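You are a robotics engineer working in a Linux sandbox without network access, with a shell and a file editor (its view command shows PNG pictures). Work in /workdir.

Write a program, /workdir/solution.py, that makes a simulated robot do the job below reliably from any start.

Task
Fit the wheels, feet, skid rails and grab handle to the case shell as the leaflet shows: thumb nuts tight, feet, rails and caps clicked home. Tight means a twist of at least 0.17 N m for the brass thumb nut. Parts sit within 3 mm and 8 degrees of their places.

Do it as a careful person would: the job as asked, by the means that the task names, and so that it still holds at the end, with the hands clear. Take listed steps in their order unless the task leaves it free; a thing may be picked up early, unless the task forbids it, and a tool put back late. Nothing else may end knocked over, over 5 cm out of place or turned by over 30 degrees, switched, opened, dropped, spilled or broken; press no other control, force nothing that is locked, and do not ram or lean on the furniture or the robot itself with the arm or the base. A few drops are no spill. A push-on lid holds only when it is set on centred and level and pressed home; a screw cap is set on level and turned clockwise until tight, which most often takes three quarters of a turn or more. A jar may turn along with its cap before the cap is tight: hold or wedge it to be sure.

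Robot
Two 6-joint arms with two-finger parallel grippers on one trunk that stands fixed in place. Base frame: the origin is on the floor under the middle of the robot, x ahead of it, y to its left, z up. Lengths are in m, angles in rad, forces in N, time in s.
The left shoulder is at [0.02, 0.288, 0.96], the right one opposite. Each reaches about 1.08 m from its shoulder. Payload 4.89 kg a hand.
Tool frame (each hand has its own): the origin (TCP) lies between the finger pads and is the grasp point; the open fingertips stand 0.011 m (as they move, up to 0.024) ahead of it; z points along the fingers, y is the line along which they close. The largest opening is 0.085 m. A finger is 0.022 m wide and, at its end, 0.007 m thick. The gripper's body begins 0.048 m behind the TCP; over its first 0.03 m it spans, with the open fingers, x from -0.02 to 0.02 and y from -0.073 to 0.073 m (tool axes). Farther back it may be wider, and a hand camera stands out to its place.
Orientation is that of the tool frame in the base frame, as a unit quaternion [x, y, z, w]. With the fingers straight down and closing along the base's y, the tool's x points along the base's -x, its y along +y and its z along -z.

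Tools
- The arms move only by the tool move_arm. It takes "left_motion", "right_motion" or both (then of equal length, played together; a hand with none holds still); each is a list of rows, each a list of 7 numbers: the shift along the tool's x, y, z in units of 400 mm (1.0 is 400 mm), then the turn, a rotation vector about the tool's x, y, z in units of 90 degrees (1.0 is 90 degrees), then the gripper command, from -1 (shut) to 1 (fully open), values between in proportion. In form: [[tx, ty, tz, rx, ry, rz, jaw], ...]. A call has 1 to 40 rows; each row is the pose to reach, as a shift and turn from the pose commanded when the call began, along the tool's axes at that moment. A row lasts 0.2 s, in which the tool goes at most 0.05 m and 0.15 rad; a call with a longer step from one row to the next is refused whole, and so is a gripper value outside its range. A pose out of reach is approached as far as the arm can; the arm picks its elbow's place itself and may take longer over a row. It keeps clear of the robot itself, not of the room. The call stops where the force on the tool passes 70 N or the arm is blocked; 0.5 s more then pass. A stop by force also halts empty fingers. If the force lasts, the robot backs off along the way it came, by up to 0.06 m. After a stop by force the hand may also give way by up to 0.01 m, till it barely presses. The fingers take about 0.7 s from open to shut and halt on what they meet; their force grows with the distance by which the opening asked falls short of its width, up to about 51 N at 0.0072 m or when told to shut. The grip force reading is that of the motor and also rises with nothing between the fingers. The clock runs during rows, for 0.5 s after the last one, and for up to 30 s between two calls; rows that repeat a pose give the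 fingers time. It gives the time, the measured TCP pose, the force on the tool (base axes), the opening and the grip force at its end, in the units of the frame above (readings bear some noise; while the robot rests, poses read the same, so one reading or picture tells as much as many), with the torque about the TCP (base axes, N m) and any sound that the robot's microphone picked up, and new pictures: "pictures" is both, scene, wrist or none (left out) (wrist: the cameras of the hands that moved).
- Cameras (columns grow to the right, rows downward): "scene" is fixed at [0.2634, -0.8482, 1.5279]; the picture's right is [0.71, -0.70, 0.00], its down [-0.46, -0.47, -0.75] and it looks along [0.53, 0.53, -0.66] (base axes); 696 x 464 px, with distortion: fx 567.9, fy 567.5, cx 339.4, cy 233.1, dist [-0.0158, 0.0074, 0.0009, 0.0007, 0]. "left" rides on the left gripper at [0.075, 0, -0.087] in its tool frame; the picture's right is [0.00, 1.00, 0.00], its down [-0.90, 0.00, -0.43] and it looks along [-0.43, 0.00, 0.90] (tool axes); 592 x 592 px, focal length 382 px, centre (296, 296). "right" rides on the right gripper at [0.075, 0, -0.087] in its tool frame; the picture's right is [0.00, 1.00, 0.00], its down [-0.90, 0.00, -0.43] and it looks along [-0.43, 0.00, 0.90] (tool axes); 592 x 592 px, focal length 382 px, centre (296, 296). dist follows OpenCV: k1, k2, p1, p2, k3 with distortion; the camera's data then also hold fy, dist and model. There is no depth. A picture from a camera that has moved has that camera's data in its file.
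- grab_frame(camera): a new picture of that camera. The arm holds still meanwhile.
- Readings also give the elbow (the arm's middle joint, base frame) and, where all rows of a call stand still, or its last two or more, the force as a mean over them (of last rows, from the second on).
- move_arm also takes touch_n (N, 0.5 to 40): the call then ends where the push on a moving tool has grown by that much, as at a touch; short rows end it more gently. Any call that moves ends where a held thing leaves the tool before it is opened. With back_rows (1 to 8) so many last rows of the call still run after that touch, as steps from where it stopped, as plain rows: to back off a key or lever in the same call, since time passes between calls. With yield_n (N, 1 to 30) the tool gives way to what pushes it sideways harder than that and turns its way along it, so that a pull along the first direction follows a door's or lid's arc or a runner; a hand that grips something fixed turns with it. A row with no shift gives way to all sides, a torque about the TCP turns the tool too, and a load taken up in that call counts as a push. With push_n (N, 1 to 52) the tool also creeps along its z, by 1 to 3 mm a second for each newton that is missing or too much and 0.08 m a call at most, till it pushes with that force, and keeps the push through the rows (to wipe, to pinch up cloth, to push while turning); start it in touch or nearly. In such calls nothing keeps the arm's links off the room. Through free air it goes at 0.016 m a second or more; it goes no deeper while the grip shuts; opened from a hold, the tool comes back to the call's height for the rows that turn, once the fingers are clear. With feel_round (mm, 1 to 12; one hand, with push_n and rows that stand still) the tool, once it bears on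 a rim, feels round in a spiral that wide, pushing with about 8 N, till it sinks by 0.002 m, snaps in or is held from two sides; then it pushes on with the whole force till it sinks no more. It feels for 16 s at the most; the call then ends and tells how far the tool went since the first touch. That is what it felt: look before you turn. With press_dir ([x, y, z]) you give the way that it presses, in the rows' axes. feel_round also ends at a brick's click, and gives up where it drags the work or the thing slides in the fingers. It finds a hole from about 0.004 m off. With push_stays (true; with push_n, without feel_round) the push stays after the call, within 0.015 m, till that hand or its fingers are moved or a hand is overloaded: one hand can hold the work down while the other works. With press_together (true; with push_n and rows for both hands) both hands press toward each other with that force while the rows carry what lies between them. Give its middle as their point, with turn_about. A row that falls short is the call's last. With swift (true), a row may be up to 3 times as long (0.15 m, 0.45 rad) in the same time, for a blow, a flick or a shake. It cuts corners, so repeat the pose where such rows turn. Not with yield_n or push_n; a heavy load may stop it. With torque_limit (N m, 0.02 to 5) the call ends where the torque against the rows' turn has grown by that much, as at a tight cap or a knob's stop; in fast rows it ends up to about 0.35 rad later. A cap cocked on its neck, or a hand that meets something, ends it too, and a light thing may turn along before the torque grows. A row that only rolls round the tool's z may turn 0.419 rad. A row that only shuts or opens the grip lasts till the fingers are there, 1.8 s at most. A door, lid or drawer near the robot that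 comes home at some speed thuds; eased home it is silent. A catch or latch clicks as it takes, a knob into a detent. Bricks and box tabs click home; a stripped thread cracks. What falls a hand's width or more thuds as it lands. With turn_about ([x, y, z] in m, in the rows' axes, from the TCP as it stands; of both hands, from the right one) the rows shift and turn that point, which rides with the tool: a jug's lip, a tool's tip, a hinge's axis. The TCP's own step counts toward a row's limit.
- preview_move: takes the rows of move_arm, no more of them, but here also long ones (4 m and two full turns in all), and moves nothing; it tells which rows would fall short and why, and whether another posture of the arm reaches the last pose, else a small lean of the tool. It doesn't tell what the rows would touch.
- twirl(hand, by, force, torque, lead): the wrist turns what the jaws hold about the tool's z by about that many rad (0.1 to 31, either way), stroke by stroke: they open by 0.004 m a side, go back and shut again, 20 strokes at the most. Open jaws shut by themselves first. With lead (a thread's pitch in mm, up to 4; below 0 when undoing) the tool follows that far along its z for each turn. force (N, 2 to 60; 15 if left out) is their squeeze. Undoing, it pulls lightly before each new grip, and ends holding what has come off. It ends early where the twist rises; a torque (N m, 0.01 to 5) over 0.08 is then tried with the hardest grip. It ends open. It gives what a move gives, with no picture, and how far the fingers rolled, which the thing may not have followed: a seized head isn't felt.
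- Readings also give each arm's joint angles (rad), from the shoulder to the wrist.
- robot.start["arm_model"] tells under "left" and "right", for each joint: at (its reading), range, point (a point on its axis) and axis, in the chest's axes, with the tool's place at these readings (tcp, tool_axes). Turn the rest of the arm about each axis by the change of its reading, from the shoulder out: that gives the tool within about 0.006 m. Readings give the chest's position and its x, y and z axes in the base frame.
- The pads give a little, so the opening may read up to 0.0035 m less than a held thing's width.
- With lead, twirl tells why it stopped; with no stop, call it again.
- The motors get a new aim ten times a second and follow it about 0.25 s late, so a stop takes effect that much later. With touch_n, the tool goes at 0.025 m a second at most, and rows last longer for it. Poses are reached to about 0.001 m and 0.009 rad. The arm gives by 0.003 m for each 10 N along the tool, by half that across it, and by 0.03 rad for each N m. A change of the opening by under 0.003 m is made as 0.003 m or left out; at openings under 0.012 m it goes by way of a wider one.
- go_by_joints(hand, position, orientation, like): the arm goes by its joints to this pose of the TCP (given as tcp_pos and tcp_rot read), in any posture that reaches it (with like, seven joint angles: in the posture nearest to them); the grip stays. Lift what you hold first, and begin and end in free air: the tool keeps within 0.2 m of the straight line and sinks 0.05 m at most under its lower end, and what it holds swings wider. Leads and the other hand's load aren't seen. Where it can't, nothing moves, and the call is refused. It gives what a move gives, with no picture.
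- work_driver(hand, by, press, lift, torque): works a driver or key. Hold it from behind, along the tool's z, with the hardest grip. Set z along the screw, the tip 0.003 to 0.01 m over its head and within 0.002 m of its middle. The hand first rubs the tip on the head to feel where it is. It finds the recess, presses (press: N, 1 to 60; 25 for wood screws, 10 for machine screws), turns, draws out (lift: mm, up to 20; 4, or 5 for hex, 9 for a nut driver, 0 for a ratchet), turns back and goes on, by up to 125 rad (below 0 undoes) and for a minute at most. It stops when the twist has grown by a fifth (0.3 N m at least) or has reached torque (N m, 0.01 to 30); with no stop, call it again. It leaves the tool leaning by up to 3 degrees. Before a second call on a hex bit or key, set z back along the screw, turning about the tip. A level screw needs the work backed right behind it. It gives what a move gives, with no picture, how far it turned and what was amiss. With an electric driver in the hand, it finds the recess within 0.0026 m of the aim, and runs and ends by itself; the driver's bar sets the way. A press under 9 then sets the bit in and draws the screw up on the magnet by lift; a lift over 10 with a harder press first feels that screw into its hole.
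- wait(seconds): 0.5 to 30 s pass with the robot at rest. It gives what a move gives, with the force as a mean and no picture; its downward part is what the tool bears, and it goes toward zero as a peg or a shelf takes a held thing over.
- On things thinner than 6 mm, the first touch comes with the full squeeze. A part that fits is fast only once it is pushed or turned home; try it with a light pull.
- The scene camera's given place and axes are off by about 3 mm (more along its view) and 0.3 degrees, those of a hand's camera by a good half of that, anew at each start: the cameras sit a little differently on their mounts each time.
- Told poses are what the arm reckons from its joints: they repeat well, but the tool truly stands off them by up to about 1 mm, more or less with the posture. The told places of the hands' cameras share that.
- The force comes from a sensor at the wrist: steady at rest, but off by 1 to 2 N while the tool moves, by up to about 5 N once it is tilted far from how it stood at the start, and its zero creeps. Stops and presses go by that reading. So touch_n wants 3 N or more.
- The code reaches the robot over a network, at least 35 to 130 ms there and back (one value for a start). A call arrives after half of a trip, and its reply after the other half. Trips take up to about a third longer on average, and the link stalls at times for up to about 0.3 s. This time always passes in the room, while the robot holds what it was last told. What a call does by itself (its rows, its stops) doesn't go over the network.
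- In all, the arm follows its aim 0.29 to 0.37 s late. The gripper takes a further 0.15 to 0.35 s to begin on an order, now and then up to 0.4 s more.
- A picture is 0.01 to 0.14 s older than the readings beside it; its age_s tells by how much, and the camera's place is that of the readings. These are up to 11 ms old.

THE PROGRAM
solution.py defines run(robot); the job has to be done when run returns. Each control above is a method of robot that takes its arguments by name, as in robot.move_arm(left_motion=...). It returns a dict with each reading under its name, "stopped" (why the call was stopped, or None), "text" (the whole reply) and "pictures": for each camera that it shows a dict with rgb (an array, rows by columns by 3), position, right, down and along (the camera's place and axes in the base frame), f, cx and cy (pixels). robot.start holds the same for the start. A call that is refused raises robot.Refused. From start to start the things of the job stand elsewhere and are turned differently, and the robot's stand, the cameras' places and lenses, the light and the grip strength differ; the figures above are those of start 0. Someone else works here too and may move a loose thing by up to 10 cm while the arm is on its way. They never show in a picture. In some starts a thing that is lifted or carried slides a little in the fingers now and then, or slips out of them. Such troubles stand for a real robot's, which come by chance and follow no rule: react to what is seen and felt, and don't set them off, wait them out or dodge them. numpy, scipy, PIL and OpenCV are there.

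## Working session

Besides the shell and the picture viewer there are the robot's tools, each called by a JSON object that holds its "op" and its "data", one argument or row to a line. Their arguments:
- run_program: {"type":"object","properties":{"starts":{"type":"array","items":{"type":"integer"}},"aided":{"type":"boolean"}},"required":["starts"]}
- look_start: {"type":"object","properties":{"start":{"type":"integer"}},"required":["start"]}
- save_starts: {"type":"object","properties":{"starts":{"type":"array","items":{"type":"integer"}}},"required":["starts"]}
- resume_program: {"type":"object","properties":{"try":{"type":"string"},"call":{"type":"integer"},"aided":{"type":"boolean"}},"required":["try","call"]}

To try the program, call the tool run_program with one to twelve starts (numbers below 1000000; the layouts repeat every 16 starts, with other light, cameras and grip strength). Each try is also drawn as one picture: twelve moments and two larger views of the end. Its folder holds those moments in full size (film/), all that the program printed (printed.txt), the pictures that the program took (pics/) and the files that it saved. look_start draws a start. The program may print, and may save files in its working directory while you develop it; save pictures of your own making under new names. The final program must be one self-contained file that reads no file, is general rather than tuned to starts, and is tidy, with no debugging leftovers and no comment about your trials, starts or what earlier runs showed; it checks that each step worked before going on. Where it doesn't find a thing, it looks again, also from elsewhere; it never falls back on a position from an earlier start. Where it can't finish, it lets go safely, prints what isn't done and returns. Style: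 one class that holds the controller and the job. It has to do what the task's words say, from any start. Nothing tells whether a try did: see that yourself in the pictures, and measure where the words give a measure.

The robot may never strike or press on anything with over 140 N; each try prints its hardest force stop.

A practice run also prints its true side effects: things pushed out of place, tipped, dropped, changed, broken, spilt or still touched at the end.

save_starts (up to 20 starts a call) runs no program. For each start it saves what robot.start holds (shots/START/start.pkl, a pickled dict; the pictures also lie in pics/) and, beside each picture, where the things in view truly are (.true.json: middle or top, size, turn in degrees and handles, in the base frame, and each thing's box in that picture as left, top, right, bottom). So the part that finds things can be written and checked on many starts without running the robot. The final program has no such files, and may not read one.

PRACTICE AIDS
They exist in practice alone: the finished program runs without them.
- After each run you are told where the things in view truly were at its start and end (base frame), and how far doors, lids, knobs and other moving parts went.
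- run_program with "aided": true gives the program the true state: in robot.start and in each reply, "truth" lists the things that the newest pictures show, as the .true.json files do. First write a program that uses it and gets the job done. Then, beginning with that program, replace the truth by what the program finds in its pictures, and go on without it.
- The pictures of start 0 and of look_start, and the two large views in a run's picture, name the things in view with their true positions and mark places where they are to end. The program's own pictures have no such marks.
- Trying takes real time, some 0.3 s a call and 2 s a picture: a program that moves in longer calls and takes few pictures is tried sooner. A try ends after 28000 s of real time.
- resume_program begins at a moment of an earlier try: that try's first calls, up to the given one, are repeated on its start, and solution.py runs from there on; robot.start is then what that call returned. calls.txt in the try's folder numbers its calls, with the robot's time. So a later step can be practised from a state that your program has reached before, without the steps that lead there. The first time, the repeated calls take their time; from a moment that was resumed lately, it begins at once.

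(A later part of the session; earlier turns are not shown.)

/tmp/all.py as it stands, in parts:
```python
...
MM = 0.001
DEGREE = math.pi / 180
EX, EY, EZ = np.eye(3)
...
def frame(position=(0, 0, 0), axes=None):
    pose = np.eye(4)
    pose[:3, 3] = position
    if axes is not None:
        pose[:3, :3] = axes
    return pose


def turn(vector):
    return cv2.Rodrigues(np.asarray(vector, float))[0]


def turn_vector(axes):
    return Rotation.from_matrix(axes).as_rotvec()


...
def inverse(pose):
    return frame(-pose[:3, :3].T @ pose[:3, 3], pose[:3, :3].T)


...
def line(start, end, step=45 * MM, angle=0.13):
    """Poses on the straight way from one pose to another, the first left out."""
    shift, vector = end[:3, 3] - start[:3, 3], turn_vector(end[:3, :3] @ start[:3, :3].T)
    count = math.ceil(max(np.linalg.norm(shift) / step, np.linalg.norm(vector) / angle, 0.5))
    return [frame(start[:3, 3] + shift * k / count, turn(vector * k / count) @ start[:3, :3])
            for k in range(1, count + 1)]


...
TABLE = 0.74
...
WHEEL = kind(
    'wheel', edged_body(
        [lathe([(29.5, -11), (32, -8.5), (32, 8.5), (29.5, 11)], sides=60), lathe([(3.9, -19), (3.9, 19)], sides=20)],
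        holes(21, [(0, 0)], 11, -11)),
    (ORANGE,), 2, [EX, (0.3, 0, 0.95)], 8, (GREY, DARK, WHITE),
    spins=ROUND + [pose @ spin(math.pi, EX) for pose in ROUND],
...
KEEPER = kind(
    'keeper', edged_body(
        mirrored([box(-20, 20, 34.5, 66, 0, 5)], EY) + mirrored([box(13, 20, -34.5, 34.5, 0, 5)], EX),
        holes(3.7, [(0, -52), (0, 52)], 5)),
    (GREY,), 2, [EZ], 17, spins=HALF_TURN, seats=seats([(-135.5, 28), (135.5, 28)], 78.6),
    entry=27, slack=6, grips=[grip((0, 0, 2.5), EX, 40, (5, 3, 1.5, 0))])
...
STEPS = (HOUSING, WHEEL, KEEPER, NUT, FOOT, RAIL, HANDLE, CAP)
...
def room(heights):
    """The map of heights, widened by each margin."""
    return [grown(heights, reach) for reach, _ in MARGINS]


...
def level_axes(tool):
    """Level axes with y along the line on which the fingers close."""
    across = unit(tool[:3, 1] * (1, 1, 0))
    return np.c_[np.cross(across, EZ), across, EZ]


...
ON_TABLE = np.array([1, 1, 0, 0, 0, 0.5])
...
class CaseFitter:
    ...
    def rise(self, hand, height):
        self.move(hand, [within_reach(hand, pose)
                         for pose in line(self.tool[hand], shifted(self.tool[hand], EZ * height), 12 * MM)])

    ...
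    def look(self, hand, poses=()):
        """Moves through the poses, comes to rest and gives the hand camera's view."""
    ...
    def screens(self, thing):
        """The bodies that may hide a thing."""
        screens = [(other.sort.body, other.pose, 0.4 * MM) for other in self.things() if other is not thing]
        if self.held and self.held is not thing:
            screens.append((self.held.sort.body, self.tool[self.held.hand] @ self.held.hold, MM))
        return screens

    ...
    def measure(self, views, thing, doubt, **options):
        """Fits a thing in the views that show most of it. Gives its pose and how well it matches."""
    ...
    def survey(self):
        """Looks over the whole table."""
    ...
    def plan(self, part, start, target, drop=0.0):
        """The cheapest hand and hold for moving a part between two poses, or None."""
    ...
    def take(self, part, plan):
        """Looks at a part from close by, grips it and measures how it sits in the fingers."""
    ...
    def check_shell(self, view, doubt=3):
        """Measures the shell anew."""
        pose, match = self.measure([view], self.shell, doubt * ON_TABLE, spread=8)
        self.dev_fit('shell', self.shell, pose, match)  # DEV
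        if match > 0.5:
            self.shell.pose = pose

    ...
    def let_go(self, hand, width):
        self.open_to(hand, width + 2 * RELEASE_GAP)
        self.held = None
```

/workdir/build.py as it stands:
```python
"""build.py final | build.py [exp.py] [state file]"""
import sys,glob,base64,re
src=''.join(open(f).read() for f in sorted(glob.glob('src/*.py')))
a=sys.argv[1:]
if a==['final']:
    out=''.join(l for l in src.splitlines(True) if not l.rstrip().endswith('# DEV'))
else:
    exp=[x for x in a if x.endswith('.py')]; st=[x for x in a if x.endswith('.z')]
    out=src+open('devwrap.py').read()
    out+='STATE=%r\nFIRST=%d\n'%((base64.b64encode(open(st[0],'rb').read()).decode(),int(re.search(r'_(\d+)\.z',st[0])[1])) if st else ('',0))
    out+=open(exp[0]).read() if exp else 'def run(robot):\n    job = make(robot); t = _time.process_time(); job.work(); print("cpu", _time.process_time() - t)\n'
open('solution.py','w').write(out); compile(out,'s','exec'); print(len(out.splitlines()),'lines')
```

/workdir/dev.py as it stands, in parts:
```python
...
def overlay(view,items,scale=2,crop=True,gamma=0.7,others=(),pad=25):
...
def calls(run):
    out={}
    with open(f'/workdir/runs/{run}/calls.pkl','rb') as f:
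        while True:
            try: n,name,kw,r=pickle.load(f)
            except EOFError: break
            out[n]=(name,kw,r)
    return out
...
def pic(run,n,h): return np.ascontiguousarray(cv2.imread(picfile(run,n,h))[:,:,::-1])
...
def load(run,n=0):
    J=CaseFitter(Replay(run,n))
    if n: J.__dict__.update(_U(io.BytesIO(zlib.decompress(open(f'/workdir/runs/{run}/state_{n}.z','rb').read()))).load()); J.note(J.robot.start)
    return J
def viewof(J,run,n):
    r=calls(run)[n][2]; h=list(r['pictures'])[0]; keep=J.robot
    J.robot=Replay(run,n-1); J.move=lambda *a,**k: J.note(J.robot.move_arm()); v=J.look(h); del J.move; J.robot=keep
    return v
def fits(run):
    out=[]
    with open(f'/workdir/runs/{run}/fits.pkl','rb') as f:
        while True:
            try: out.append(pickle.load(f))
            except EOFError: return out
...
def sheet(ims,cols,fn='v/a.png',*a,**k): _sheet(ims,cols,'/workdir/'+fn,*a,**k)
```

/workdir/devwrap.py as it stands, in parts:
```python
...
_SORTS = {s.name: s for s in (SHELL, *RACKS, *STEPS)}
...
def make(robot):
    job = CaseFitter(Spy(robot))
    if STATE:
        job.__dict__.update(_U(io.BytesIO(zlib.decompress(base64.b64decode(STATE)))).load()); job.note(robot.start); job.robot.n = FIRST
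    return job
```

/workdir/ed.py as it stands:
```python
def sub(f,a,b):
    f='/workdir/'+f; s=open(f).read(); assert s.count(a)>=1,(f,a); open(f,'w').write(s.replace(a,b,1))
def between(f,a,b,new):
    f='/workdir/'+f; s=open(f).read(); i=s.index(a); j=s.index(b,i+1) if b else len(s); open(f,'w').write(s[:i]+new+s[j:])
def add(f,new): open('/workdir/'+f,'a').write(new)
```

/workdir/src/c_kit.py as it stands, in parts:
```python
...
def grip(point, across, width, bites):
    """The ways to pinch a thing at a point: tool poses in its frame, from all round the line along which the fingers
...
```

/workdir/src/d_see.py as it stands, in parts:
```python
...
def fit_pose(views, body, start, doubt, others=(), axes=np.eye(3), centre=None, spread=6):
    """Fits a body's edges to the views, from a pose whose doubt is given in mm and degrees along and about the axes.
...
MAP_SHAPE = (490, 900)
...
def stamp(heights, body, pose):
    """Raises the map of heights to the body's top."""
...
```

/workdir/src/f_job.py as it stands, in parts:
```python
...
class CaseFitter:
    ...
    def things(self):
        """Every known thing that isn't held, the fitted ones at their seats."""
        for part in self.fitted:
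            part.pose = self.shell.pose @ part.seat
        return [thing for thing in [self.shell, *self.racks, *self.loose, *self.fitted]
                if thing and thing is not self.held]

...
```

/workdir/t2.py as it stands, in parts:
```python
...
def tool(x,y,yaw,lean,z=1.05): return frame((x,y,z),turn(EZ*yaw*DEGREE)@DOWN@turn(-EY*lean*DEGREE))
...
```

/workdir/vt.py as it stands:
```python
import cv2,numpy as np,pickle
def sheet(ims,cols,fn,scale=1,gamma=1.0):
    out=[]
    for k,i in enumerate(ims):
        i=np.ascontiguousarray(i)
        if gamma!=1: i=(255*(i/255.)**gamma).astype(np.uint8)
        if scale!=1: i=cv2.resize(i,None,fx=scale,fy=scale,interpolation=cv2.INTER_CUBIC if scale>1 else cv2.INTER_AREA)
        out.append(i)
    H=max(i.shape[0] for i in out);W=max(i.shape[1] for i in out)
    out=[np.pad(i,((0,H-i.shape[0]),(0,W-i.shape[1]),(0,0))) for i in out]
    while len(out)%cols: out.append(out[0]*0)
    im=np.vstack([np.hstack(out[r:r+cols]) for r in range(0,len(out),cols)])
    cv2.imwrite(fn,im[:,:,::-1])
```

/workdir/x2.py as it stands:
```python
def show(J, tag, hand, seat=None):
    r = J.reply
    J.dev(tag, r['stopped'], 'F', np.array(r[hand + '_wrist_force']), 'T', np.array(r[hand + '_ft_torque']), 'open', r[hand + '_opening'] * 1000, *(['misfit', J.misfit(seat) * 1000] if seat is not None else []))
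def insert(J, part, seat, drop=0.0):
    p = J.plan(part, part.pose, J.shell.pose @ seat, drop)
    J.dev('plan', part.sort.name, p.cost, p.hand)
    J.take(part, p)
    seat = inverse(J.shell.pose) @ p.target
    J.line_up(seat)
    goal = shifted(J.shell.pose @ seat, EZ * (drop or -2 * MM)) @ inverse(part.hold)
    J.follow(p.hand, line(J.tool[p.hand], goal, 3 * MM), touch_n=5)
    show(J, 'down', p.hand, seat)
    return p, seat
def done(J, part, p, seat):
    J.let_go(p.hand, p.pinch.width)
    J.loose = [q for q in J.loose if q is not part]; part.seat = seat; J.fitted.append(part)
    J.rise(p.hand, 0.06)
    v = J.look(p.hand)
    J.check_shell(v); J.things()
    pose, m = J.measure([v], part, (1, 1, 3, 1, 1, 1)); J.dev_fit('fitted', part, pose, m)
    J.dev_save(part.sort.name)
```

{"op": "run_program", "data": {
  "starts": [3],
  "aided": true
}}

```text
start 3: the program crashed; ended at 118 s after 29 calls; force stops 0; side effects: none; picture: runs/009_start3/film.png
truly, at the start (base frame, m): teal case shell middle [0.807, -0.113, 0.785], turned -87.0 degrees; black wheel housing middle [0.723, 0.142, 0.759], turned -86.0 degrees; orange case wheel middle [0.878, -0.349, 0.78], turned 178.0 degrees; grey axle keeper middle [0.894, 0.218, 0.759], turned -90.0 degrees; black wheel housing middle [0.713, 0.222, 0.759], turned -102.0 degrees; orange case wheel middle [0.875, -0.439, 0.78], turned 178.0 degrees; grey axle keeper middle [0.893, 0.128, 0.759], turned -90.0 degrees; black grab handle middle [0.753, -0.44, 0.757], turned 135.0 degrees; black case foot middle [0.976, -0.199, 0.754], turned -106.0 degrees; grey skid rail middle [0.95, 0.337, 0.748], turned -116.0 degrees; red handle cap middle [0.654, -0.314, 0.747], turned 74.0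 degrees; black case foot middle [1.03, -0.54, 0.754], turned -53.0 degrees; grey skid rail middle [0.734, 0.349, 0.748], turned 33.0 degrees; red handle cap middle [0.754, -0.324, 0.747], turned -115.0 degrees; brass thumb nut middle [0.783, -0.565, 0.746], turned -18.0 degrees; brass thumb nut middle [0.719, -0.545, 0.746], turned -30.0 degrees
truly, at the end (base frame, m): teal case shell middle [0.739, -0.094, 0.785], turned -82.0 degrees; black wheel housing middle [0.723, 0.142, 0.759], turned -86.0 degrees; orange case wheel middle [0.878, -0.349, 0.78], turned 178.0 degrees; grey axle keeper middle [0.894, 0.218, 0.759], turned -90.0 degrees; black wheel housing middle [0.725, 0.227, 0.759], turned -94.0 degrees; orange case wheel middle [0.875, -0.439, 0.78], turned 178.0 degrees; grey axle keeper middle [0.893, 0.128, 0.759], turned -90.0 degrees; black grab handle middle [0.753, -0.44, 0.757], turned 135.0 degrees; black case foot middle [0.976, -0.199, 0.754], turned -106.0 degrees; grey skid rail middle [0.95, 0.337, 0.748], turned -116.0 degrees; red handle cap middle [0.654, -0.314, 0.747], turned 74.0 degrees; black case foot middle [1.03, -0.54, 0.754], turned -53.0 degrees; grey skid rail middle [0.734, 0.349, 0.748], turned 33.0 degrees; brass thumb nut middle [0.783, -0.565, 0.746], turned -18.0 degrees; brass thumb nut middle [0.719, -0.545, 0.746], turned -30.0 degrees; brass thumb nut middle [0.653, -0.373, 0.746], turned -60.0 degrees
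3.  -564.1  746. ] -1.1
    keeper       0.86 up  1.00 [892.8 127.6 759.5] 89.5
    keeper       0.86 up  1.00 [893.5 217.5 759.5] 89.5
    housing      0.85 up  1.00 [712.3 222.1 759.3] 78.1
    thumb nut    0.85 up  1.00 [ 653.5 -372.7  746. ] 0.1
    foot         0.84 up -0.06 [ 975.8 -198.7  753.9] -106.5
    thumb nut    0.84 up  1.00 [ 710.9 -343.   746. ] 3.5
    foot         0.83 up -0.06 [1030.8 -540.2  753.9] -52.3
    housing      0.81 up  1.00 [723.2 142.1 759.3] 94.3
    thumb nut    0.80 up  1.00 [ 719.2 -544.5  746. ] -1.6
    rail         0.80 up  1.00 [735.1 348.4 747.8] 33.3
    rail         0.79 up  1.00 [951.  336.8 747.9] 63.9
    handle       0.77 up  1.00 [ 753.3 -439.9  756.7] 135.0
    wheel        0.73 up  0.00 [ 875.7 -438.3  780. ] 91.7
    wheel        0.73 up  0.00 [ 878.3 -348.5  780. ] 89.1
[12 49s] ===== survey
[15 76s] seen shell e0.81 c0.99 [ 0.09  0.2  -0.  ] [-0.   -0.   -0.08] 
[18 84s] gripped shell e0.98 c0.99 [-0.15  0.1   0.04] [ 0.14 -0.03 -0.1 ] open 60.8
[19 89s] slid None F [ 0.8 -0.3 -0.1] T [ 0.11 -0.06  0.17] open 60.4
[22 95s] shell shell e0.45 c0.74 [ 0.67 -0.83 -0.  ] [-0.    0.   -0.29] 
[22 95s] ===== slid
[22 95s] plan housing 0.101 left
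[25 109s] seen housing e0.82 c0.88 [-0.47  0.09  0.  ] [-0.   -0.   -0.01] 
[28 116s] gripped housing e0.65 c0.80 [ 0.23 -0.31 -0.33] [ 0.02 -0.09  0.04] open 40.1
  [29] move_arm: stopped in row 6 (left hand): the held thing left the tool; the commanded pose is now the measured one
Traceback (most recent call last):
  File "solution.py", line 1176, in run
    p, seat = insert(J, part, seat, 0.004 * (sort is KEEPER))
              ~~~~~~^^^^^^^^^^^^^^^^^^^^^^^^^^^^^^^^^^^^^^^^^
  File "solution.py", line 1151, in insert
    J.line_up(seat)
    ~~~~~~~~~^^^^^^
  File "solution.py", line 1079, in line_up
    view = self.look(hand, way)
  File "solution.py", line 842, in look
    self.move(hand, poses + poses[-1:] * 2, pictures='wrist')
    ~~~~~~~~~^^^^^^^^^^^^^^^^^^^^^^^^^^^^^^^^^^^^^^^^^^^^^^^^
  File "solution.py", line 800, in move
    raise self.Setback(f'the {hand} hand was stopped: {reason}')
<run_path>.CaseFitter.Setback: the left hand was stopped: stopped in row 6 (left hand): the held thing left the tool; the commanded pose is now the measured one
```

```bash
cd /workdir && cat >> dev.py <<'E'
def fitsheet(run,lo=0,hi=10**9,cols=4,scale=1.0,tags=None,crop=0):
    by={}
    for n,tag,name,h,W,pose,start,cam in fits(run):
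        if lo<=n<=hi and (tags is None or tag in tags): by.setdefault((n,h),[]).append((tag,name,W))
    ims=[]
    for (n,h),L in by.items():
        try: im=pic(run,n,h)
        except KeyError: continue
        im=(255*(im/255.)**0.7).astype(np.uint8); lo_=np.zeros(2)
        if crop:
            c=L[-1][2].mean(0); lo_=np.clip(c-crop/2,0,592-crop).astype(int); im=im[lo_[1]:lo_[1]+crop,lo_[0]:lo_[0]+crop]
        im=cv2.resize(im,None,fx=scale,fy=scale,interpolation=cv2.INTER_CUBIC if scale>1 else cv2.INTER_AREA)
        for k,(tag,name,W) in enumerate(L):
            for p in ((W-lo_+.5)*scale-.5).round().astype(int):
                if 0<=p[0]<im.shape[1] and 0<=p[1]<im.shape[0]: im[p[1],p[0]]=[(0,255,0),(255,0,255),(255,255,0)][k%3]
        cv2.putText(im,f"{n} "+','.join(f'{t} {m}' for t,m,_ in L)[:50],(3,14),0,0.45,(255,0,0),1)
        ims.append(im)
    sheet(ims,cols)
def picsheet(run,ns,cols=4,scale=1.0,gamma=0.7):
    ims=[]
    for n in ns:
        for h in calls(run)[n][2]['pictures']:
            im=pic(run,n,h).copy(); cv2.putText(im,f'{n} {h}',(3,20),0,0.7,(255,0,0),2); ims.append(im)
    sheet(ims,cols,scale=scale,gamma=gamma)
E
python -c "
from dev import *
fitsheet('009_start3',cols=3)
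for n in range(16,30):
    a,k,r=calls('009_start3')[n]; h='left' if 'left_motion' in k else 'right'
    print(n,h,len(k[h+'_motion']),r[h+'_tcp_pos'],r[h+'_wrist_force'],r[h+'_ft_torque'],r[h+'_opening'],r[h+'_grasp_force'])
print(np.array(k['left_motion'])[:8]*[400,400,400,90,90,90,1])
"
```

```text
16 right 13 [0.7471, 0.019, 0.8313] [-0.4, 0.1, 0.6] [-0.01, -0.05, 0.02] 0.0745 0.0
17 right 8 [0.7469, 0.0196, 0.802] [-0.5, -0.1, 0.2] [0.01, -0.09, 0.01] 0.0745 0.2
18 right 3 [0.7472, 0.0197, 0.8021] [-1.8, 0.3, 0.4] [0.1, -0.39, 0.09] 0.0608 49.0
19 right 9 [0.6682, 0.0354, 0.801] [0.8, -0.3, -0.1] [0.11, -0.06, 0.17] 0.0604 47.4
20 right 1 [0.6683, 0.0356, 0.8015] [-0.4, 0.1, 0.2] [-0.01, -0.05, -0.01] 0.068 0.0
21 right 7 [0.6681, 0.0356, 0.8816] [-0.7, -0.1, -0.2] [0.03, -0.1, 0.0] 0.068 0.0
22 right 3 [0.668, 0.0356, 0.8813] [-0.6, 0.0, -0.1] [0.01, -0.08, 0.0] 0.068 0.1
23 right 29 [0.4514, -0.5511, 1.0488] [-0.2, 0.0, 0.4] [0.02, -0.03, 0.0] 0.068 0.0
24 right 2 [0.4506, -0.55, 1.0507] [-0.3, 0.0, -0.3] [0.03, -0.05, 0.02] 0.068 0.1
25 left 26 [0.7787, 0.2059, 0.9117] [-0.3, -0.2, 0.5] [0.02, -0.05, 0.02] 0.0524 0.0
26 left 9 [0.7112, 0.2217, 0.8045] [0.3, -0.1, 0.1] [0.0, 0.03, 0.01] 0.0524 0.1
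27 left 8 [0.712, 0.2224, 0.7738] [0.1, -0.1, 0.2] [0.01, 0.01, 0.03] 0.0524 0.0
28 left 3 [0.7119, 0.2222, 0.774] [0.2, -0.1, 0.2] [0.01, 0.0, 0.02] 0.0401 49.0
29 left 14 [0.7166, 0.2124, 0.889] [-0.2, 0.0, 0.2] [-0.02, -0.04, 0.01] 0.0127 1.9
[[  -0.1     0.13  -28.67    0.      0.      0.     -1.  ]
 [  -0.2     0.25  -57.33    0.      0.      0.     -1.  ]
 [  -0.31    0.38  -86.      0.      0.      0.     -1.  ]
 [  -0.41    0.5  -114.67    0.      0.      0.     -1.  ]
 [  -0.41    0.5  -114.67    0.      0.      0.     -1.  ]
 [ -21.03  -30.79 -115.96   -0.04    0.12   -2.36   -1.  ]
 [ -39.02  -64.26 -116.65   -0.09    0.24   -4.73   -1.  ]
 [ -54.17  -99.65 -116.73   -0.16    0.34   -7.09   -1.  ]]
```

View /workdir/v/a.png

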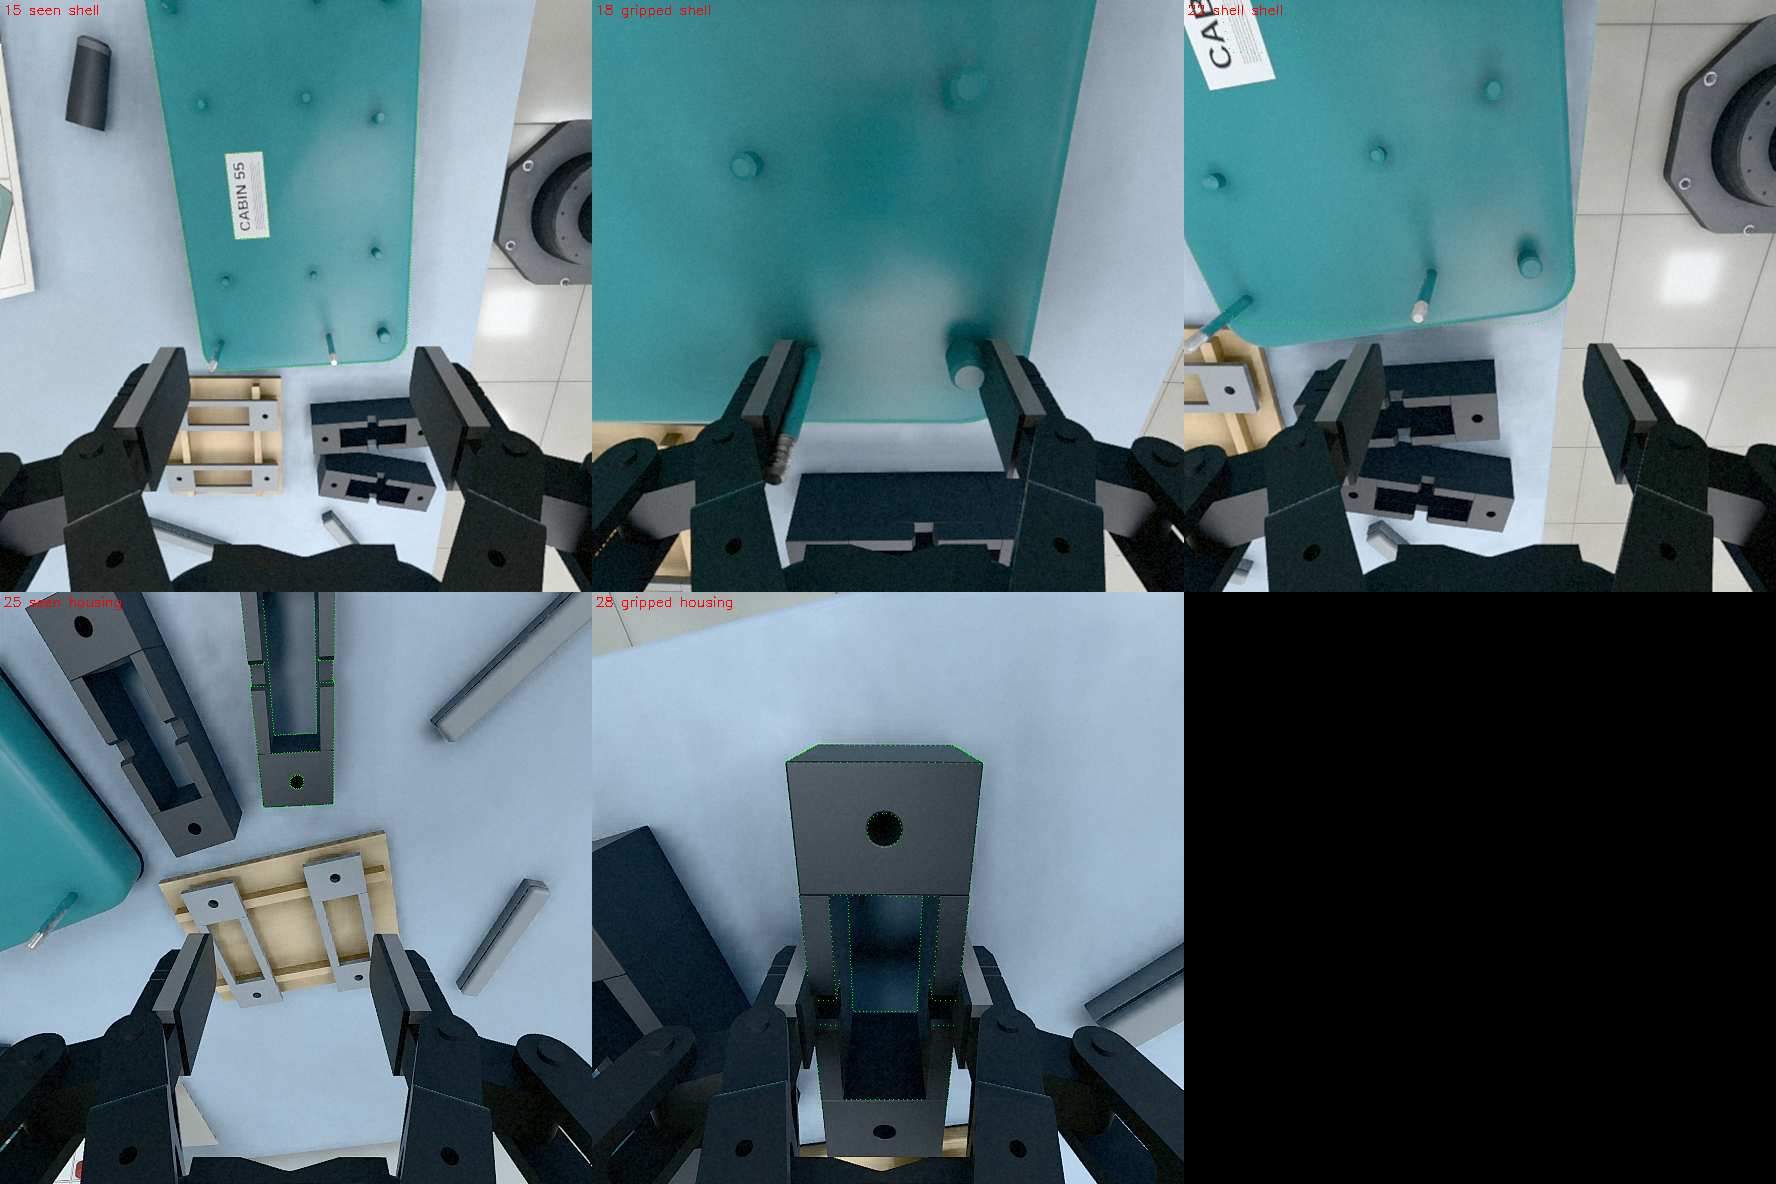

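```bash
cd /workdir && cat x2.py > x3.py; cat >> x3.py <<'E'
def run(robot):
    J = make(robot); J.survey(); J.dev_save('survey')
    goal = frame((0.72, -0.1, TABLE), turn(EZ * -90 * DEGREE))
    p = J.plan(J.shell, J.shell.pose, goal)
    J.take(J.shell, p)
    for stop in line(J.shell.pose, goal, 30 * MM, 0.15) + [goal]:
        v = J.look(p.hand, line(J.tool[p.hand], stop @ inverse(J.shell.hold), 8 * MM, 0.03))
        show(J, 'slid', p.hand)
        J.shell.pose = J.tool[p.hand] @ J.shell.hold
        pose, m = J.measure([v], J.shell, (3, 1, 0, 0, 0, 5), axes=level_axes(v.tool), centre=v.tool[:3, 3], spread=20)
        J.dev_fit('sliding', J.shell, pose, m)
        J.shell.pose = pose; J.shell.hold = inverse(v.tool) @ pose
    J.let_go(p.hand, p.pinch.width); J.rise(p.hand, 0.08)
    J.check_shell(J.look(p.hand)); J.dev_save('slid')
    for sort in STEPS[:3]:
        for part, seat in zip([q for q in J.loose if q.sort is sort], sort.seats):
            p, seat = insert(J, part, seat, 0.004 * (sort is KEEPER))
            done(J, part, p, seat)
E
python build.py x3.py
```

```text
1181 lines
```

{"op": "run_program", "data": {
  "starts": [19],
  "aided": true
}}

```text
start 19: the program crashed; ended at 89 s after 21 calls; force stops 0; side effects: tr shell is still touched; picture: runs/010_start19/film.png
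truly, at the start (base frame, m): teal case shell middle [0.807, -0.113, 0.785], turned -87.0 degrees; black wheel housing middle [0.723, 0.142, 0.759], turned -86.0 degrees; orange case wheel middle [0.878, -0.349, 0.78], turned 178.0 degrees; grey axle keeper middle [0.894, 0.218, 0.759], turned -90.0 degrees; black wheel housing middle [0.713, 0.222, 0.759], turned -102.0 degrees; orange case wheel middle [0.875, -0.439, 0.78], turned 178.0 degrees; grey axle keeper middle [0.893, 0.128, 0.759], turned -90.0 degrees; black grab handle middle [0.753, -0.44, 0.757], turned 135.0 degrees; black case foot middle [0.976, -0.199, 0.754], turned -106.0 degrees; grey skid rail middle [0.95, 0.337, 0.748], turned -116.0 degrees; red handle cap middle [0.654, -0.314, 0.747], turned 74.0 degrees; black case foot middle [1.03, -0.54, 0.754], turned -53.0 degrees; grey skid rail middle [0.734, 0.349, 0.748], turned 33.0 degrees; red handle cap middle [0.754, -0.324, 0.747], turned -115.0 degrees; brass thumb nut middle [0.783, -0.565, 0.746], turned -18.0 degrees; brass thumb nut middle [0.719, -0.545, 0.746], turned -30.0 degrees
truly, at the end (base frame, m): teal case shell middle [0.729, -0.089, 0.785], turned -75.0 degrees; black wheel housing middle [0.723, 0.142, 0.759], turned -86.0 degrees; orange case wheel middle [0.878, -0.349, 0.78], turned 178.0 degrees; grey axle keeper middle [0.894, 0.218, 0.759], turned -90.0 degrees; black wheel housing middle [0.713, 0.222, 0.759], turned -102.0 degrees; orange case wheel middle [0.875, -0.439, 0.78], turned 178.0 degrees; grey axle keeper middle [0.893, 0.128, 0.759], turned -90.0 degrees; black grab handle middle [0.753, -0.44, 0.757], turned 135.0 degrees; black case foot middle [0.976, -0.199, 0.754], turned -106.0 degrees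; grey skid rail middle [0.95, 0.337, 0.748], turned -116.0 degrees; red handle cap middle [0.654, -0.314, 0.747], turned 74.0 degrees; black case foot middle [1.03, -0.54, 0.754], turned -53.0 degrees; grey skid rail middle [0.734, 0.349, 0.748], turned 33.0 degrees; red handle cap middle [0.754, -0.324, 0.747], turned -115.0 degrees; brass thumb nut middle [0.783, -0.565, 0.746], turned -18.0 degrees; brass thumb nut middle [0.719, -0.545, 0.746], turned -30.0 degrees
    wheel rack   0.00 up  1.00 [ 874.3 -396.   746. ] 88.3
    keeper rack  0.00 up  1.00 [894.  172.  748.5] 90.0
    cap          0.89 up  1.00 [ 753.3 -325.3  747.5] -2.5
    foot         0.88 up -0.06 [ 975.2 -200.2  753.9] -106.1
    cap          0.87 up  1.00 [ 652.5 -314.9  747.5] -2.0
    thumb nut    0.86 up  1.00 [ 781.7 -566.2  746. ] -0.5
    housing      0.85 up  1.00 [712.3 222.1 759.3] 77.8
    rail         0.85 up  1.00 [950.9 335.7 747.9] 63.7
    thumb nut    0.84 up  1.00 [ 652.1 -374.3  746. ] -1.3
    keeper       0.84 up  1.00 [893.6 217.1 759.5] 89.3
    housing      0.84 up  1.00 [722.9 141.9 759.3] 94.2
    rail         0.82 up  1.00 [734.4 348.6 747.9] 32.5
    keeper       0.82 up  1.00 [892.5 127.1 759.5] 89.4
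    thumb nut    0.81 up  1.00 [ 709.8 -344.6  746. ] 1.9
    foot         0.81 up -0.06 [1029.9 -542.4  753.9] -52.2
    handle       0.76 up  1.00 [ 752.1 -441.7  756.8] 134.9
    thumb nut    0.72 up  1.00 [ 717.8 -546.6  746. ] 1.5
    wheel        0.71 up -0.00 [ 874.8 -441.7  780. ] -92.6
    wheel        0.65 up  0.00 [ 877.5 -349.   780. ] 92.8
[12 50s] ===== survey
[15 76s] seen shell e0.93 c0.99 [-0.02  0.83 -0.  ] [ 0.    0.   -0.02] 
[18 83s] gripped shell e0.99 c1.00 [0.01 0.05 0.03] [ 0.19  0.12 -0.1 ] open 60.8
[19 85s] slid None F [ 2.1 -0.7  0.2] T [-0.04 -0.13  0.35] open 60.8
[19 85s] sliding shell e0.97 c0.99 [4.04 2.2  0.  ] [-0.   -0.    2.05] 
[20 87s] slid None F [ 1.   0.5 -0.3] T [-0.04  0.13  0.39] open 60.5
[20 87s] sliding shell e0.96 c0.99 [12.28  2.98 -0.  ] [0.   0.   5.31] 
  [21] move_arm: stopped in row 6 (right hand): the held thing left the tool; the commanded pose is now the measured one
Traceback (most recent call last):
  File "solution.py", line 1170, in run
    v = J.look(p.hand, line(J.tool[p.hand], stop @ inverse(J.shell.hold), 8 * MM, 0.03))
  File "solution.py", line 842, in look
    self.move(hand, poses + poses[-1:] * 2, pictures='wrist')
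    ~~~~~~~~~^^^^^^^^^^^^^^^^^^^^^^^^^^^^^^^^^^^^^^^^^^^^^^^^
  File "solution.py", line 800, in move
    raise self.Setback(f'the {hand} hand was stopped: {reason}')
<run_path>.CaseFitter.Setback: the right hand was stopped: stopped in row 6 (right hand): the held thing left the tool; the commanded pose is now the measured one
```

```bash
cd /workdir && python - <<'E'
from ed import *
between('src/c_kit.py',"    grips=[grip((x, -52, 47)","KEEPER_RACK = ","    grips=[grip((x, 28, 62), EX, 40, (10, 4)) for x in (-135.5, 135.5)])\n")
between('src/f_job.py',"    def heights(self","    def screens",'''    def heights(self, without=()):
        """The map of how high things stand."""
        if self.table is None:
            return np.full(MAP_SHAPE, TABLE + 0.15, np.float32)
        heights = TABLE + self.leaflet
        for thing in self.things():
            if not any(thing is other for other in without):
                stamp(heights, thing.sort.body, thing.pose)
        return heights

''')
between('src/g_job.py',"        sort, others = part.sort","            fingers, rest_of_hand",'''        sort, others = part.sort, self.heights([part, *self.fitted] if part is self.shell else [part])
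        around = self.heights() if part is self.shell else others.copy()
        stamp(around, sort.body, start)
        at_start, at_target, best = room(around), room(others), Record(cost=np.inf)
        for pinch in sort.grips:
            if part is self.shell and not any(np.linalg.norm(pinch.point - other.seat[:3, 3]) < 30 * MM
                                              for other in self.fitted):
                continue
''')
E
cat x2.py > x3.py; cat >> x3.py <<'E'
def slide(J, goal):
    p = J.plan(J.shell, J.shell.pose, goal); J.dev('plan', p.cost, p.hand)
    J.take(J.shell, p)
    v = J.look(p.hand, [s @ inverse(J.shell.hold) for s in line(J.shell.pose, goal, 8 * MM, 0.03)])
    show(J, 'slid', p.hand)
    J.shell.pose = J.tool[p.hand] @ J.shell.hold
    J.check_shell(v)
    J.let_go(p.hand, p.pinch.width); J.rise(p.hand, 0.08)
    J.check_shell(J.look(p.hand)); J.dev_save('slid')
def run(robot):
    J = make(robot)
    goal = frame((0.72, -0.1, TABLE), turn(EZ * -90 * DEGREE))
    for sort in STEPS[:3]:
        for part, seat in zip([q for q in J.loose if q.sort is sort], sort.seats):
            p, seat = insert(J, part, seat, 0.004 * (sort is KEEPER))
            done(J, part, p, seat)
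            if len(J.fitted) == 1: slide(J, goal)
E
python build.py x3.py runs/010_start19/state_12.z
```

```text
1182 lines
```

{"op": "resume_program", "data": {
  "try": "010_start19",
  "call": 12,
  "aided": true
}}

```text
start 19: the program ran to its end; ended at 250 s after 72 calls; force stops 0; side effects: none; picture: runs/011_start19/film.png
truly, at the start (base frame, m): teal case shell middle [0.807, -0.113, 0.785], turned -87.0 degrees; black wheel housing middle [0.723, 0.142, 0.759], turned -86.0 degrees; orange case wheel middle [0.878, -0.349, 0.78], turned 178.0 degrees; grey axle keeper middle [0.894, 0.218, 0.759], turned -90.0 degrees; black wheel housing middle [0.713, 0.222, 0.759], turned -102.0 degrees; orange case wheel middle [0.875, -0.439, 0.78], turned 178.0 degrees; grey axle keeper middle [0.893, 0.128, 0.759], turned -90.0 degrees; black grab handle middle [0.753, -0.44, 0.757], turned 135.0 degrees; black case foot middle [0.976, -0.199, 0.754], turned -106.0 degrees; grey skid rail middle [0.95, 0.337, 0.748], turned -116.0 degrees; red handle cap middle [0.654, -0.314, 0.747], turned 74.0 degrees; black case foot middle [1.03, -0.54, 0.754], turned -53.0 degrees; grey skid rail middle [0.734, 0.349, 0.748], turned 33.0 degrees; red handle cap middle [0.754, -0.324, 0.747], turned -115.0 degrees; brass thumb nut middle [0.783, -0.565, 0.746], turned -18.0 degrees; brass thumb nut middle [0.719, -0.545, 0.746], turned -30.0 degrees
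truly, at the end (base frame, m): teal case shell middle [0.731, -0.101, 0.785], turned -86.0 degrees; black wheel housing middle [0.746, -0.196, 0.804], turned -83.0 degrees; orange case wheel middle [0.756, -0.344, 0.759], turned 64.0 degrees; grey axle keeper middle [0.746, 0.035, 0.833], turned -86.0 degrees; grey axle keeper middle [0.762, -0.235, 0.833], turned -86.0 degrees; black grab handle middle [0.753, -0.44, 0.757], turned 135.0 degrees; black case foot middle [0.976, -0.199, 0.754], turned -106.0 degrees; grey skid rail middle [0.95, 0.337, 0.748], turned -116.0 degrees; red handle cap middle [0.654, -0.314, 0.747], turned 74.0 degrees; black case foot middle [1.03, -0.54, 0.754], turned -53.0 degrees; red handle cap middle [0.685, -0.283, 0.747], turned -134.0 degrees; brass thumb nut middle [0.783, -0.565, 0.746], turned -18.0 degrees; brass thumb nut middle [0.719, -0.545, 0.746], turned -30.0 degrees; brass thumb nut middle [0.653, -0.373, 0.746], turned -60.0 degrees; brass thumb nut middle [0.711, -0.343, 0.746], turned -65.0 degrees; wheel board middle [0.875, -0.394, 0.746], turned -92.0 degrees
[ 0.25 -0.    0.13] open 22.1
[59 185s] shell shell e0.51 c0.56 [ 0.12 -0.04  0.  ] [-0.  0. -0.] 
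[59 185s] off [ 0.5  -0.22 42.22]
[60 188s] down stopped in row 13 (right hand): the force on the tool changed by as much as was asked; the commanded pose now lies on the row's line, as far along as the tool got F [-0.3 -0.2  1.6] T [ 0.06 -0.07  0.01] open 22.1 misfit [ 0.17  0.08 10.72]
[63 193s] shell shell e0.49 c0.61 [-0.12 -0.02 -0.  ] [ 0.    0.   -0.08] 
[63 193s] fitted wheel e0.11 c0.00 [0.37 0.21 1.13] [-0.51 -0.03  0.69] 
[63 193s] ===== wheel
[63 193s] plan keeper 0.203 left
[65 205s] seen keeper e0.68 c0.98 [ 0.12  0.75 -0.  ] [-0.    0.    0.33] 
[68 212s] gripped keeper e0.76 c0.85 [ 0.67  0.14 -0.21] [-0.12 -0.63 -0.3 ] open 40.0
[69 216s] in hand keeper e0.83 c0.86 [-0.16 -0.02  0.29] [-0.05  0.39  0.1 ] open 40.0
[69 216s] shell shell e0.38 c0.63 [ 0.84 -0.17  0.  ] [ 0.    0.   -0.43] 
[70 218s] in hand keeper e0.79 c0.87 [-0.1  -0.36 -0.24] [-0.1   0.11 -0.06] open 40.0
[70 218s] shell shell e0.39 c0.66 [-0.24 -0.25  0.  ] [-0.    0.    0.01] 
[70 218s] off [ 0.17 -0.14 31.99]
[71 221s] down stopped in row 10 (left hand): the force on the tool changed by as much as was asked; the commanded pose now lies on the row's line, as far along as the tool got F [-0.2 -0.1  1. ] T [0.   0.06 0.01] open 40.0 misfit [ 0.68 -0.02 11.79]
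[74 226s] shell shell e0.51 c0.75 [0.45 0.32 0.  ] [-0.   -0.   -0.03] 
[74 226s] fitted keeper e0.50 c0.80 [-1.11 -0.68  7.71] [-1.23  3.16 -0.37] 
[74 226s] ===== keeper
[74 226s] plan keeper 1.41 left
[75 229s] seen keeper e0.74 c0.96 [ 0.4   0.53 -0.  ] [-0.    0.    0.07] 
[78 236s] gripped keeper e0.75 c0.80 [ 0.55  0.   -0.05] [ 0.03 -0.16 -0.09] open 40.0
[79 240s] in hand keeper e0.83 c0.37 [-0.12 -0.24 -0.32] [0.06 0.04 0.09] open 40.0
[79 240s] shell shell e0.41 c0.55 [ 0.31  0.56 -0.  ] [0.   0.   0.36] 
[80 242s] in hand keeper e0.80 c0.37 [0.01 0.12 0.28] [0.04 0.02 0.01] open 40.0
[80 242s] shell shell e0.42 c0.45 [0.34 0.81 0.  ] [-0.   -0.    0.54] 
[80 242s] off [ 0.18  0.21 32.  ]
[81 245s] down stopped in row 10 (left hand): the force on the tool changed by as much as was asked; the commanded pose now lies on the row's line, as far along as the tool got F [ 0.5 -0.3  1.9] T [0.04 0.17 0.05] open 40.0 misfit [ 0.48  0.15 12.49]
[84 250s] shell shell e0.46 c0.50 [ 0.01  0.43 -0.  ] [-0.    0.    0.35] 
[84 250s] fitted keeper e0.40 c0.65 [-2.83 -1.    5.28] [ 1.54  3.74 -0.4 ] 
[84 250s] ===== keeper
```

```bash
cd /workdir && cut -c1-230 runs/011_start19/printed.txt | sed 's/the force on the tool changed by as much as was asked; the commanded pose now lies on the row.s line, as far along as the tool got/TOUCH/' | head -52; python -c "
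from dev import *
fitsheet('011_start19',0,52,cols=5,scale=0.66,tags=('shell','in hand','fitted'))"
```

```text
[12 0s] plan housing 0.102 left
[13 56s] seen housing e0.80 c0.81 [0.26 0.39 0.  ] [ 0.   -0.    0.08] 
[16 62s] gripped housing e0.59 c0.72 [ 0.66 -0.48 -0.26] [ 0.12 -0.05  0.01] open 40.0
[17 67s] in hand housing e0.27 c0.88 [-0.25 -0.   -0.77] [-1.08 -0.31 -0.07] open 40.0
[17 67s] shell shell e0.96 c0.99 [0.97 0.51 0.  ] [-0.   -0.   -0.23] 
[18 69s] in hand housing e0.37 c0.86 [-0.13  0.08 -0.26] [-0.16  0.22 -0.13] open 40.0
[18 69s] shell shell e0.94 c0.99 [0.15 0.05 0.  ] [-0.   -0.   -0.04] 
[18 69s] off [-0.53 -0.93 55.4 ]
[19 74s] down stopped in row 20 (left hand): TOUCH F [0.9 0.5 0.9] T [-0.09  0.15  0.01] open 40.0 misfit
[22 78s] shell shell e0.95 c0.97 [ 0.07 -0.14 -0.  ] [-0.   -0.   -0.14] 
[22 78s] fitted housing e0.71 c0.97 [ 0.12  0.01 -0.18] [0.09 0.45 0.26] 
[22 78s] ===== housing
[22 78s] plan 0.103 left
[24 86s] seen shell e0.95 c0.98 [ 0.02 -0.15 -0.  ] [ 0.  -0.   0.2] 
[28 97s] gripped shell e0.98 c0.94 [ 0.01 -0.07  0.33] [-0.18  0.12 -0.23] open 40.0
[29 100s] slid None F [2.5 2.3 0.5] T [-0.15  0.06  0.55] open 40.9
[29 100s] shell shell e0.68 c0.91 [ 1.36 -1.79  0.  ] [ 0.   -0.    1.98] 
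[32 105s] shell shell e0.51 c0.74 [ 1.49 -0.02  0.  ] [-0.   -0.   -0.04] 
[32 105s] ===== slid
[32 105s] plan housing 0.103 right
[34 122s] seen housing e0.64 c0.73 [-0.62 -0.72 -0.  ] [0.   0.   0.05] 
[37 129s] gripped housing e0.51 c0.65 [ 0.53 -0.61  0.25] [-0.01 -0.05  0.14] open 40.0
[38 134s] in hand housing e0.70 c0.95 [-0.01 -0.43  0.01] [-0.06 -0.39 -0.03] open 40.0
[38 134s] shell shell e0.34 c0.66 [-0.79  0.2  -0.  ] [0.   0.   0.49] 
[39 136s] in hand housing e0.72 c0.95 [0.09 0.4  0.13] [ 0.03 -0.05 -0.14] open 40.0
[39 136s] shell shell e0.39 c0.64 [-0.71  0.5  -0.  ] [0.   0.   0.57] 
[39 136s] off [-0.89 -0.74 56.07]
[40 137s] down stopped in row 5 (right hand): TOUCH F [ 0.  -0.7  0.7] T [ 0.1  -0.16  0.  ] open 40.0 mi
[43 142s] shell shell e0.41 c0.69 [-0.12 -0.04 -0.  ] [0.   0.   0.05] 
[43 142s] fitted housing e0.18 c0.21 [ 1.71 -1.08 -2.99] [ 0.95 -2.96 -0.29] 
[43 142s] ===== housing
[43 142s] plan wheel 0.102 right
[44 146s] seen wheel e0.56 c0.99 [-0.85  1.48 -0.  ] [ 0.   -0.    1.21] 
[47 153s] gripped wheel e0.42 c0.99 [ 0.17 -0.38  0.52] [0.02 0.06 0.61] open 22.1
[48 158s] in hand wheel e0.44 c1.00 [-0.07  0.07  0.23] [0.27 0.07 0.31] open 22.1
[48 158s] shell shell e0.48 c0.71 [ 0.12 -0.88  0.  ] [ 0.   -0.   -0.58] 
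[49 160s] in hand wheel e0.44 c1.00 [-0.04  0.1  -0.05] [0.14 0.03 0.06] open 22.1
[49 160s] shell shell e0.49 c0.68 [ 0.08 -0.11  0.  ] [ 0.   -0.   -0.02] 
[49 160s] off [-0.1   0.55 42.06]
[50 164s] down stopped in row 15 (right hand): TOUCH F [ 0.6  0.1 -0.4] T [ 0.01 -0.09  0.03] open 22.1 m
[53 168s] shell shell e0.47 c0.72 [-0.23 -0.1   0.  ] [ 0.   -0.    0.11] 
[53 168s] fitted wheel e0.54 c0.89 [0.87 0.21 4.04] [0.25 0.03 0.  ] 
[53 168s] ===== wheel
[53 168s] plan wheel 0.101 right
[54 173s] seen wheel e0.59 c0.99 [-0.96 -0.91  0.  ] [ 0.   -0.   -4.22] 
[57 179s] gripped wheel e0.44 c0.99 [0.33 0.05 0.22] [ 0.7  -0.09  1.08] open 22.1
[58 183s] in hand wheel e0.45 c0.99 [-0.02  0.14  0.07] [ 0.26 -0.02  0.09] open 22.1
[58 183s] shell shell e0.49 c0.59 [-0.22  1.04  0.  ] [ 0.   -0.    0.47] 
[59 185s] in hand wheel e0.43 c0.99 [-0.02  0.16  0.05] [ 0.25 -0.    0.13] open 22.1
[59 185s] shell shell e0.51 c0.56 [ 0.12 -0.04  0.  ] [-0.  0. -0.] 
[59 185s] off [ 0.5  -0.22 42.22]
[60 188s] down stopped in row 13 (right hand): TOUCH F [-0.3 -0.2  1.6] T [ 0.06 -0.07  0.01] open 22.1 m
```

View /workdir/v/a.png

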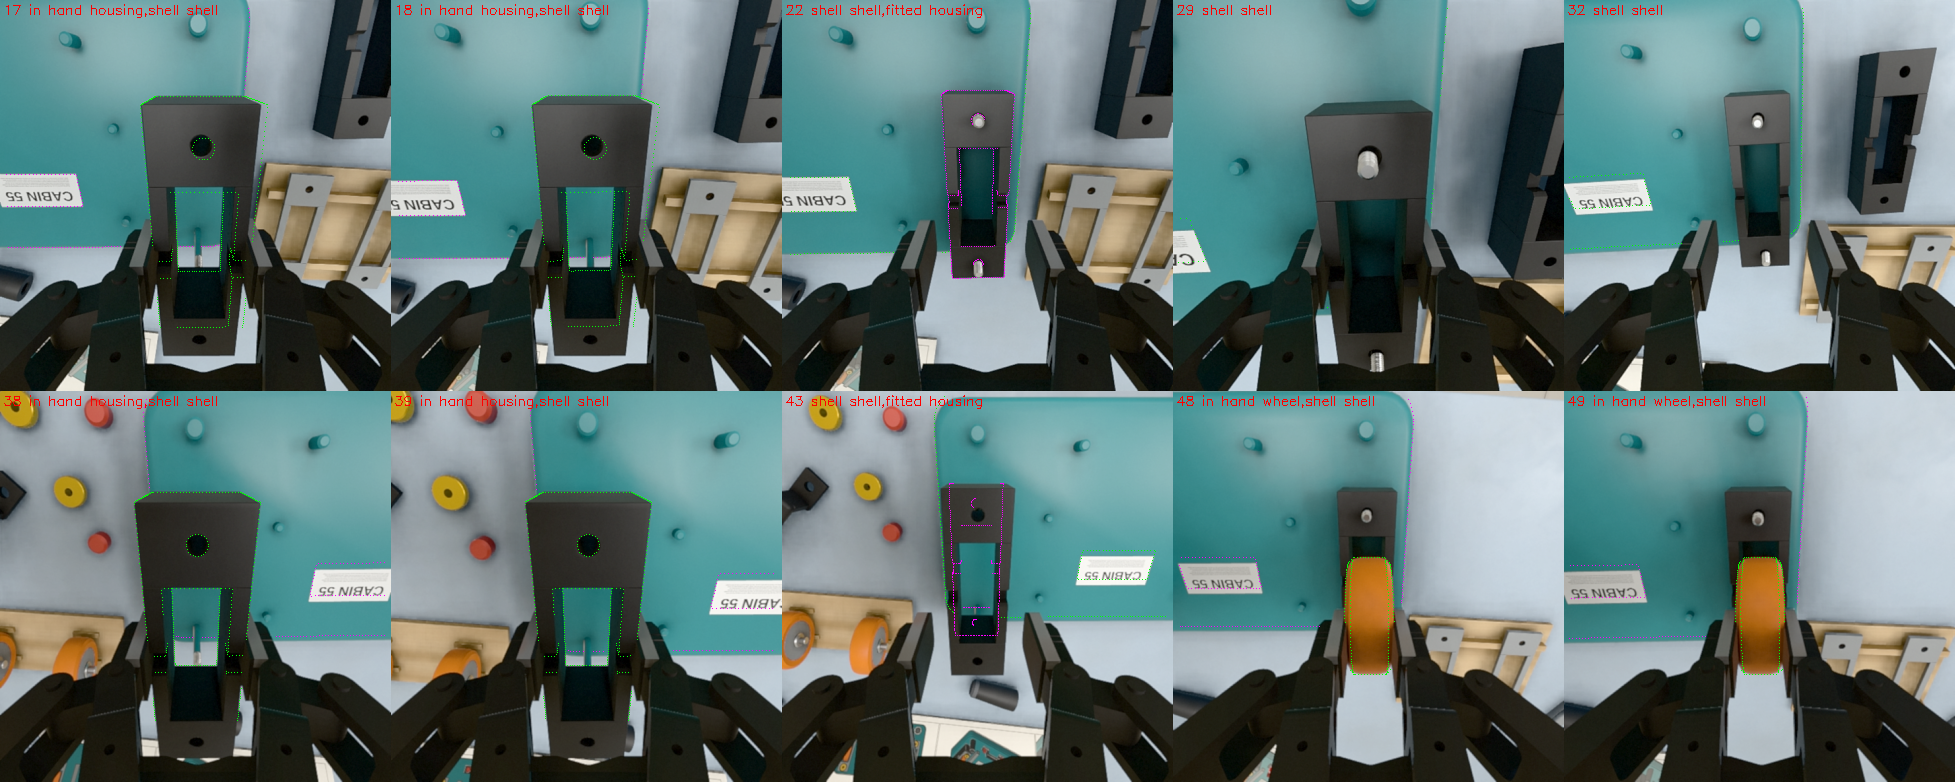

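```bash
cd /workdir && cat > t.py <<'E'
from dev import *
R='011_start19'
F=fits(R)
def stateat(n):
    ns=sorted(int(f.split('_')[-1][:-2]) for f in glob.glob(f'/workdir/runs/{R}/state_*.z'))
    return load(R,min(k for k in ns if k>=n))
ims=[]
for n,tag,name,h,W,pose,start,cam in F:
    if (n,tag) in ((17,'in hand'),(18,'in hand'),(32,'shell'),(29,'shell'),(38,'shell'),(48,'shell'),(48,'in hand'),(79,'shell')):
        J=stateat(n); v=viewof(J,R,n); sort=_SORTS[name]
        for sp in (5,10,20,35):
            t=time.time()
            if tag=='in hand': p,e=fit_pose([v],sort.body,start,(3,0.5,3,0.5,4,0.5),axes=v.tool[:3,:3],centre=v.tool[:3,3],spread=sp)
            else: p,e=fit_pose([v],sort.body,start,5*ON_TABLE,J.screens(J.shell),spread=sp)
            d=inverse(v.tool)@p@inverse(start)@v.tool
            print(n,tag,name,sp,round(e,2),d[:3,3]*1000,np.degrees(turn_vector(d[:3,:3])),round(time.time()-t,2))
        if n==48 and tag=='in hand': ims.append(overlay(v,[(sort.body,pose)],4))
        if n==17: ims.append(overlay(v,[(sort.body,p)],2))
v=viewof(stateat(44),R,44)
ims+= [overlay(v,[(WHEEL.body,f[5])],5) for f in F if f[0]==44]
sheet(ims,3)
E
python t.py
```

```text
Traceback (most recent call last):
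  File "/workdir/t.py", line 10, in <module>
    J=stateat(n); v=viewof(J,R,n); sort=_SORTS[name]
                                        ^^^^^^
NameError: name '_SORTS' is not defined
```

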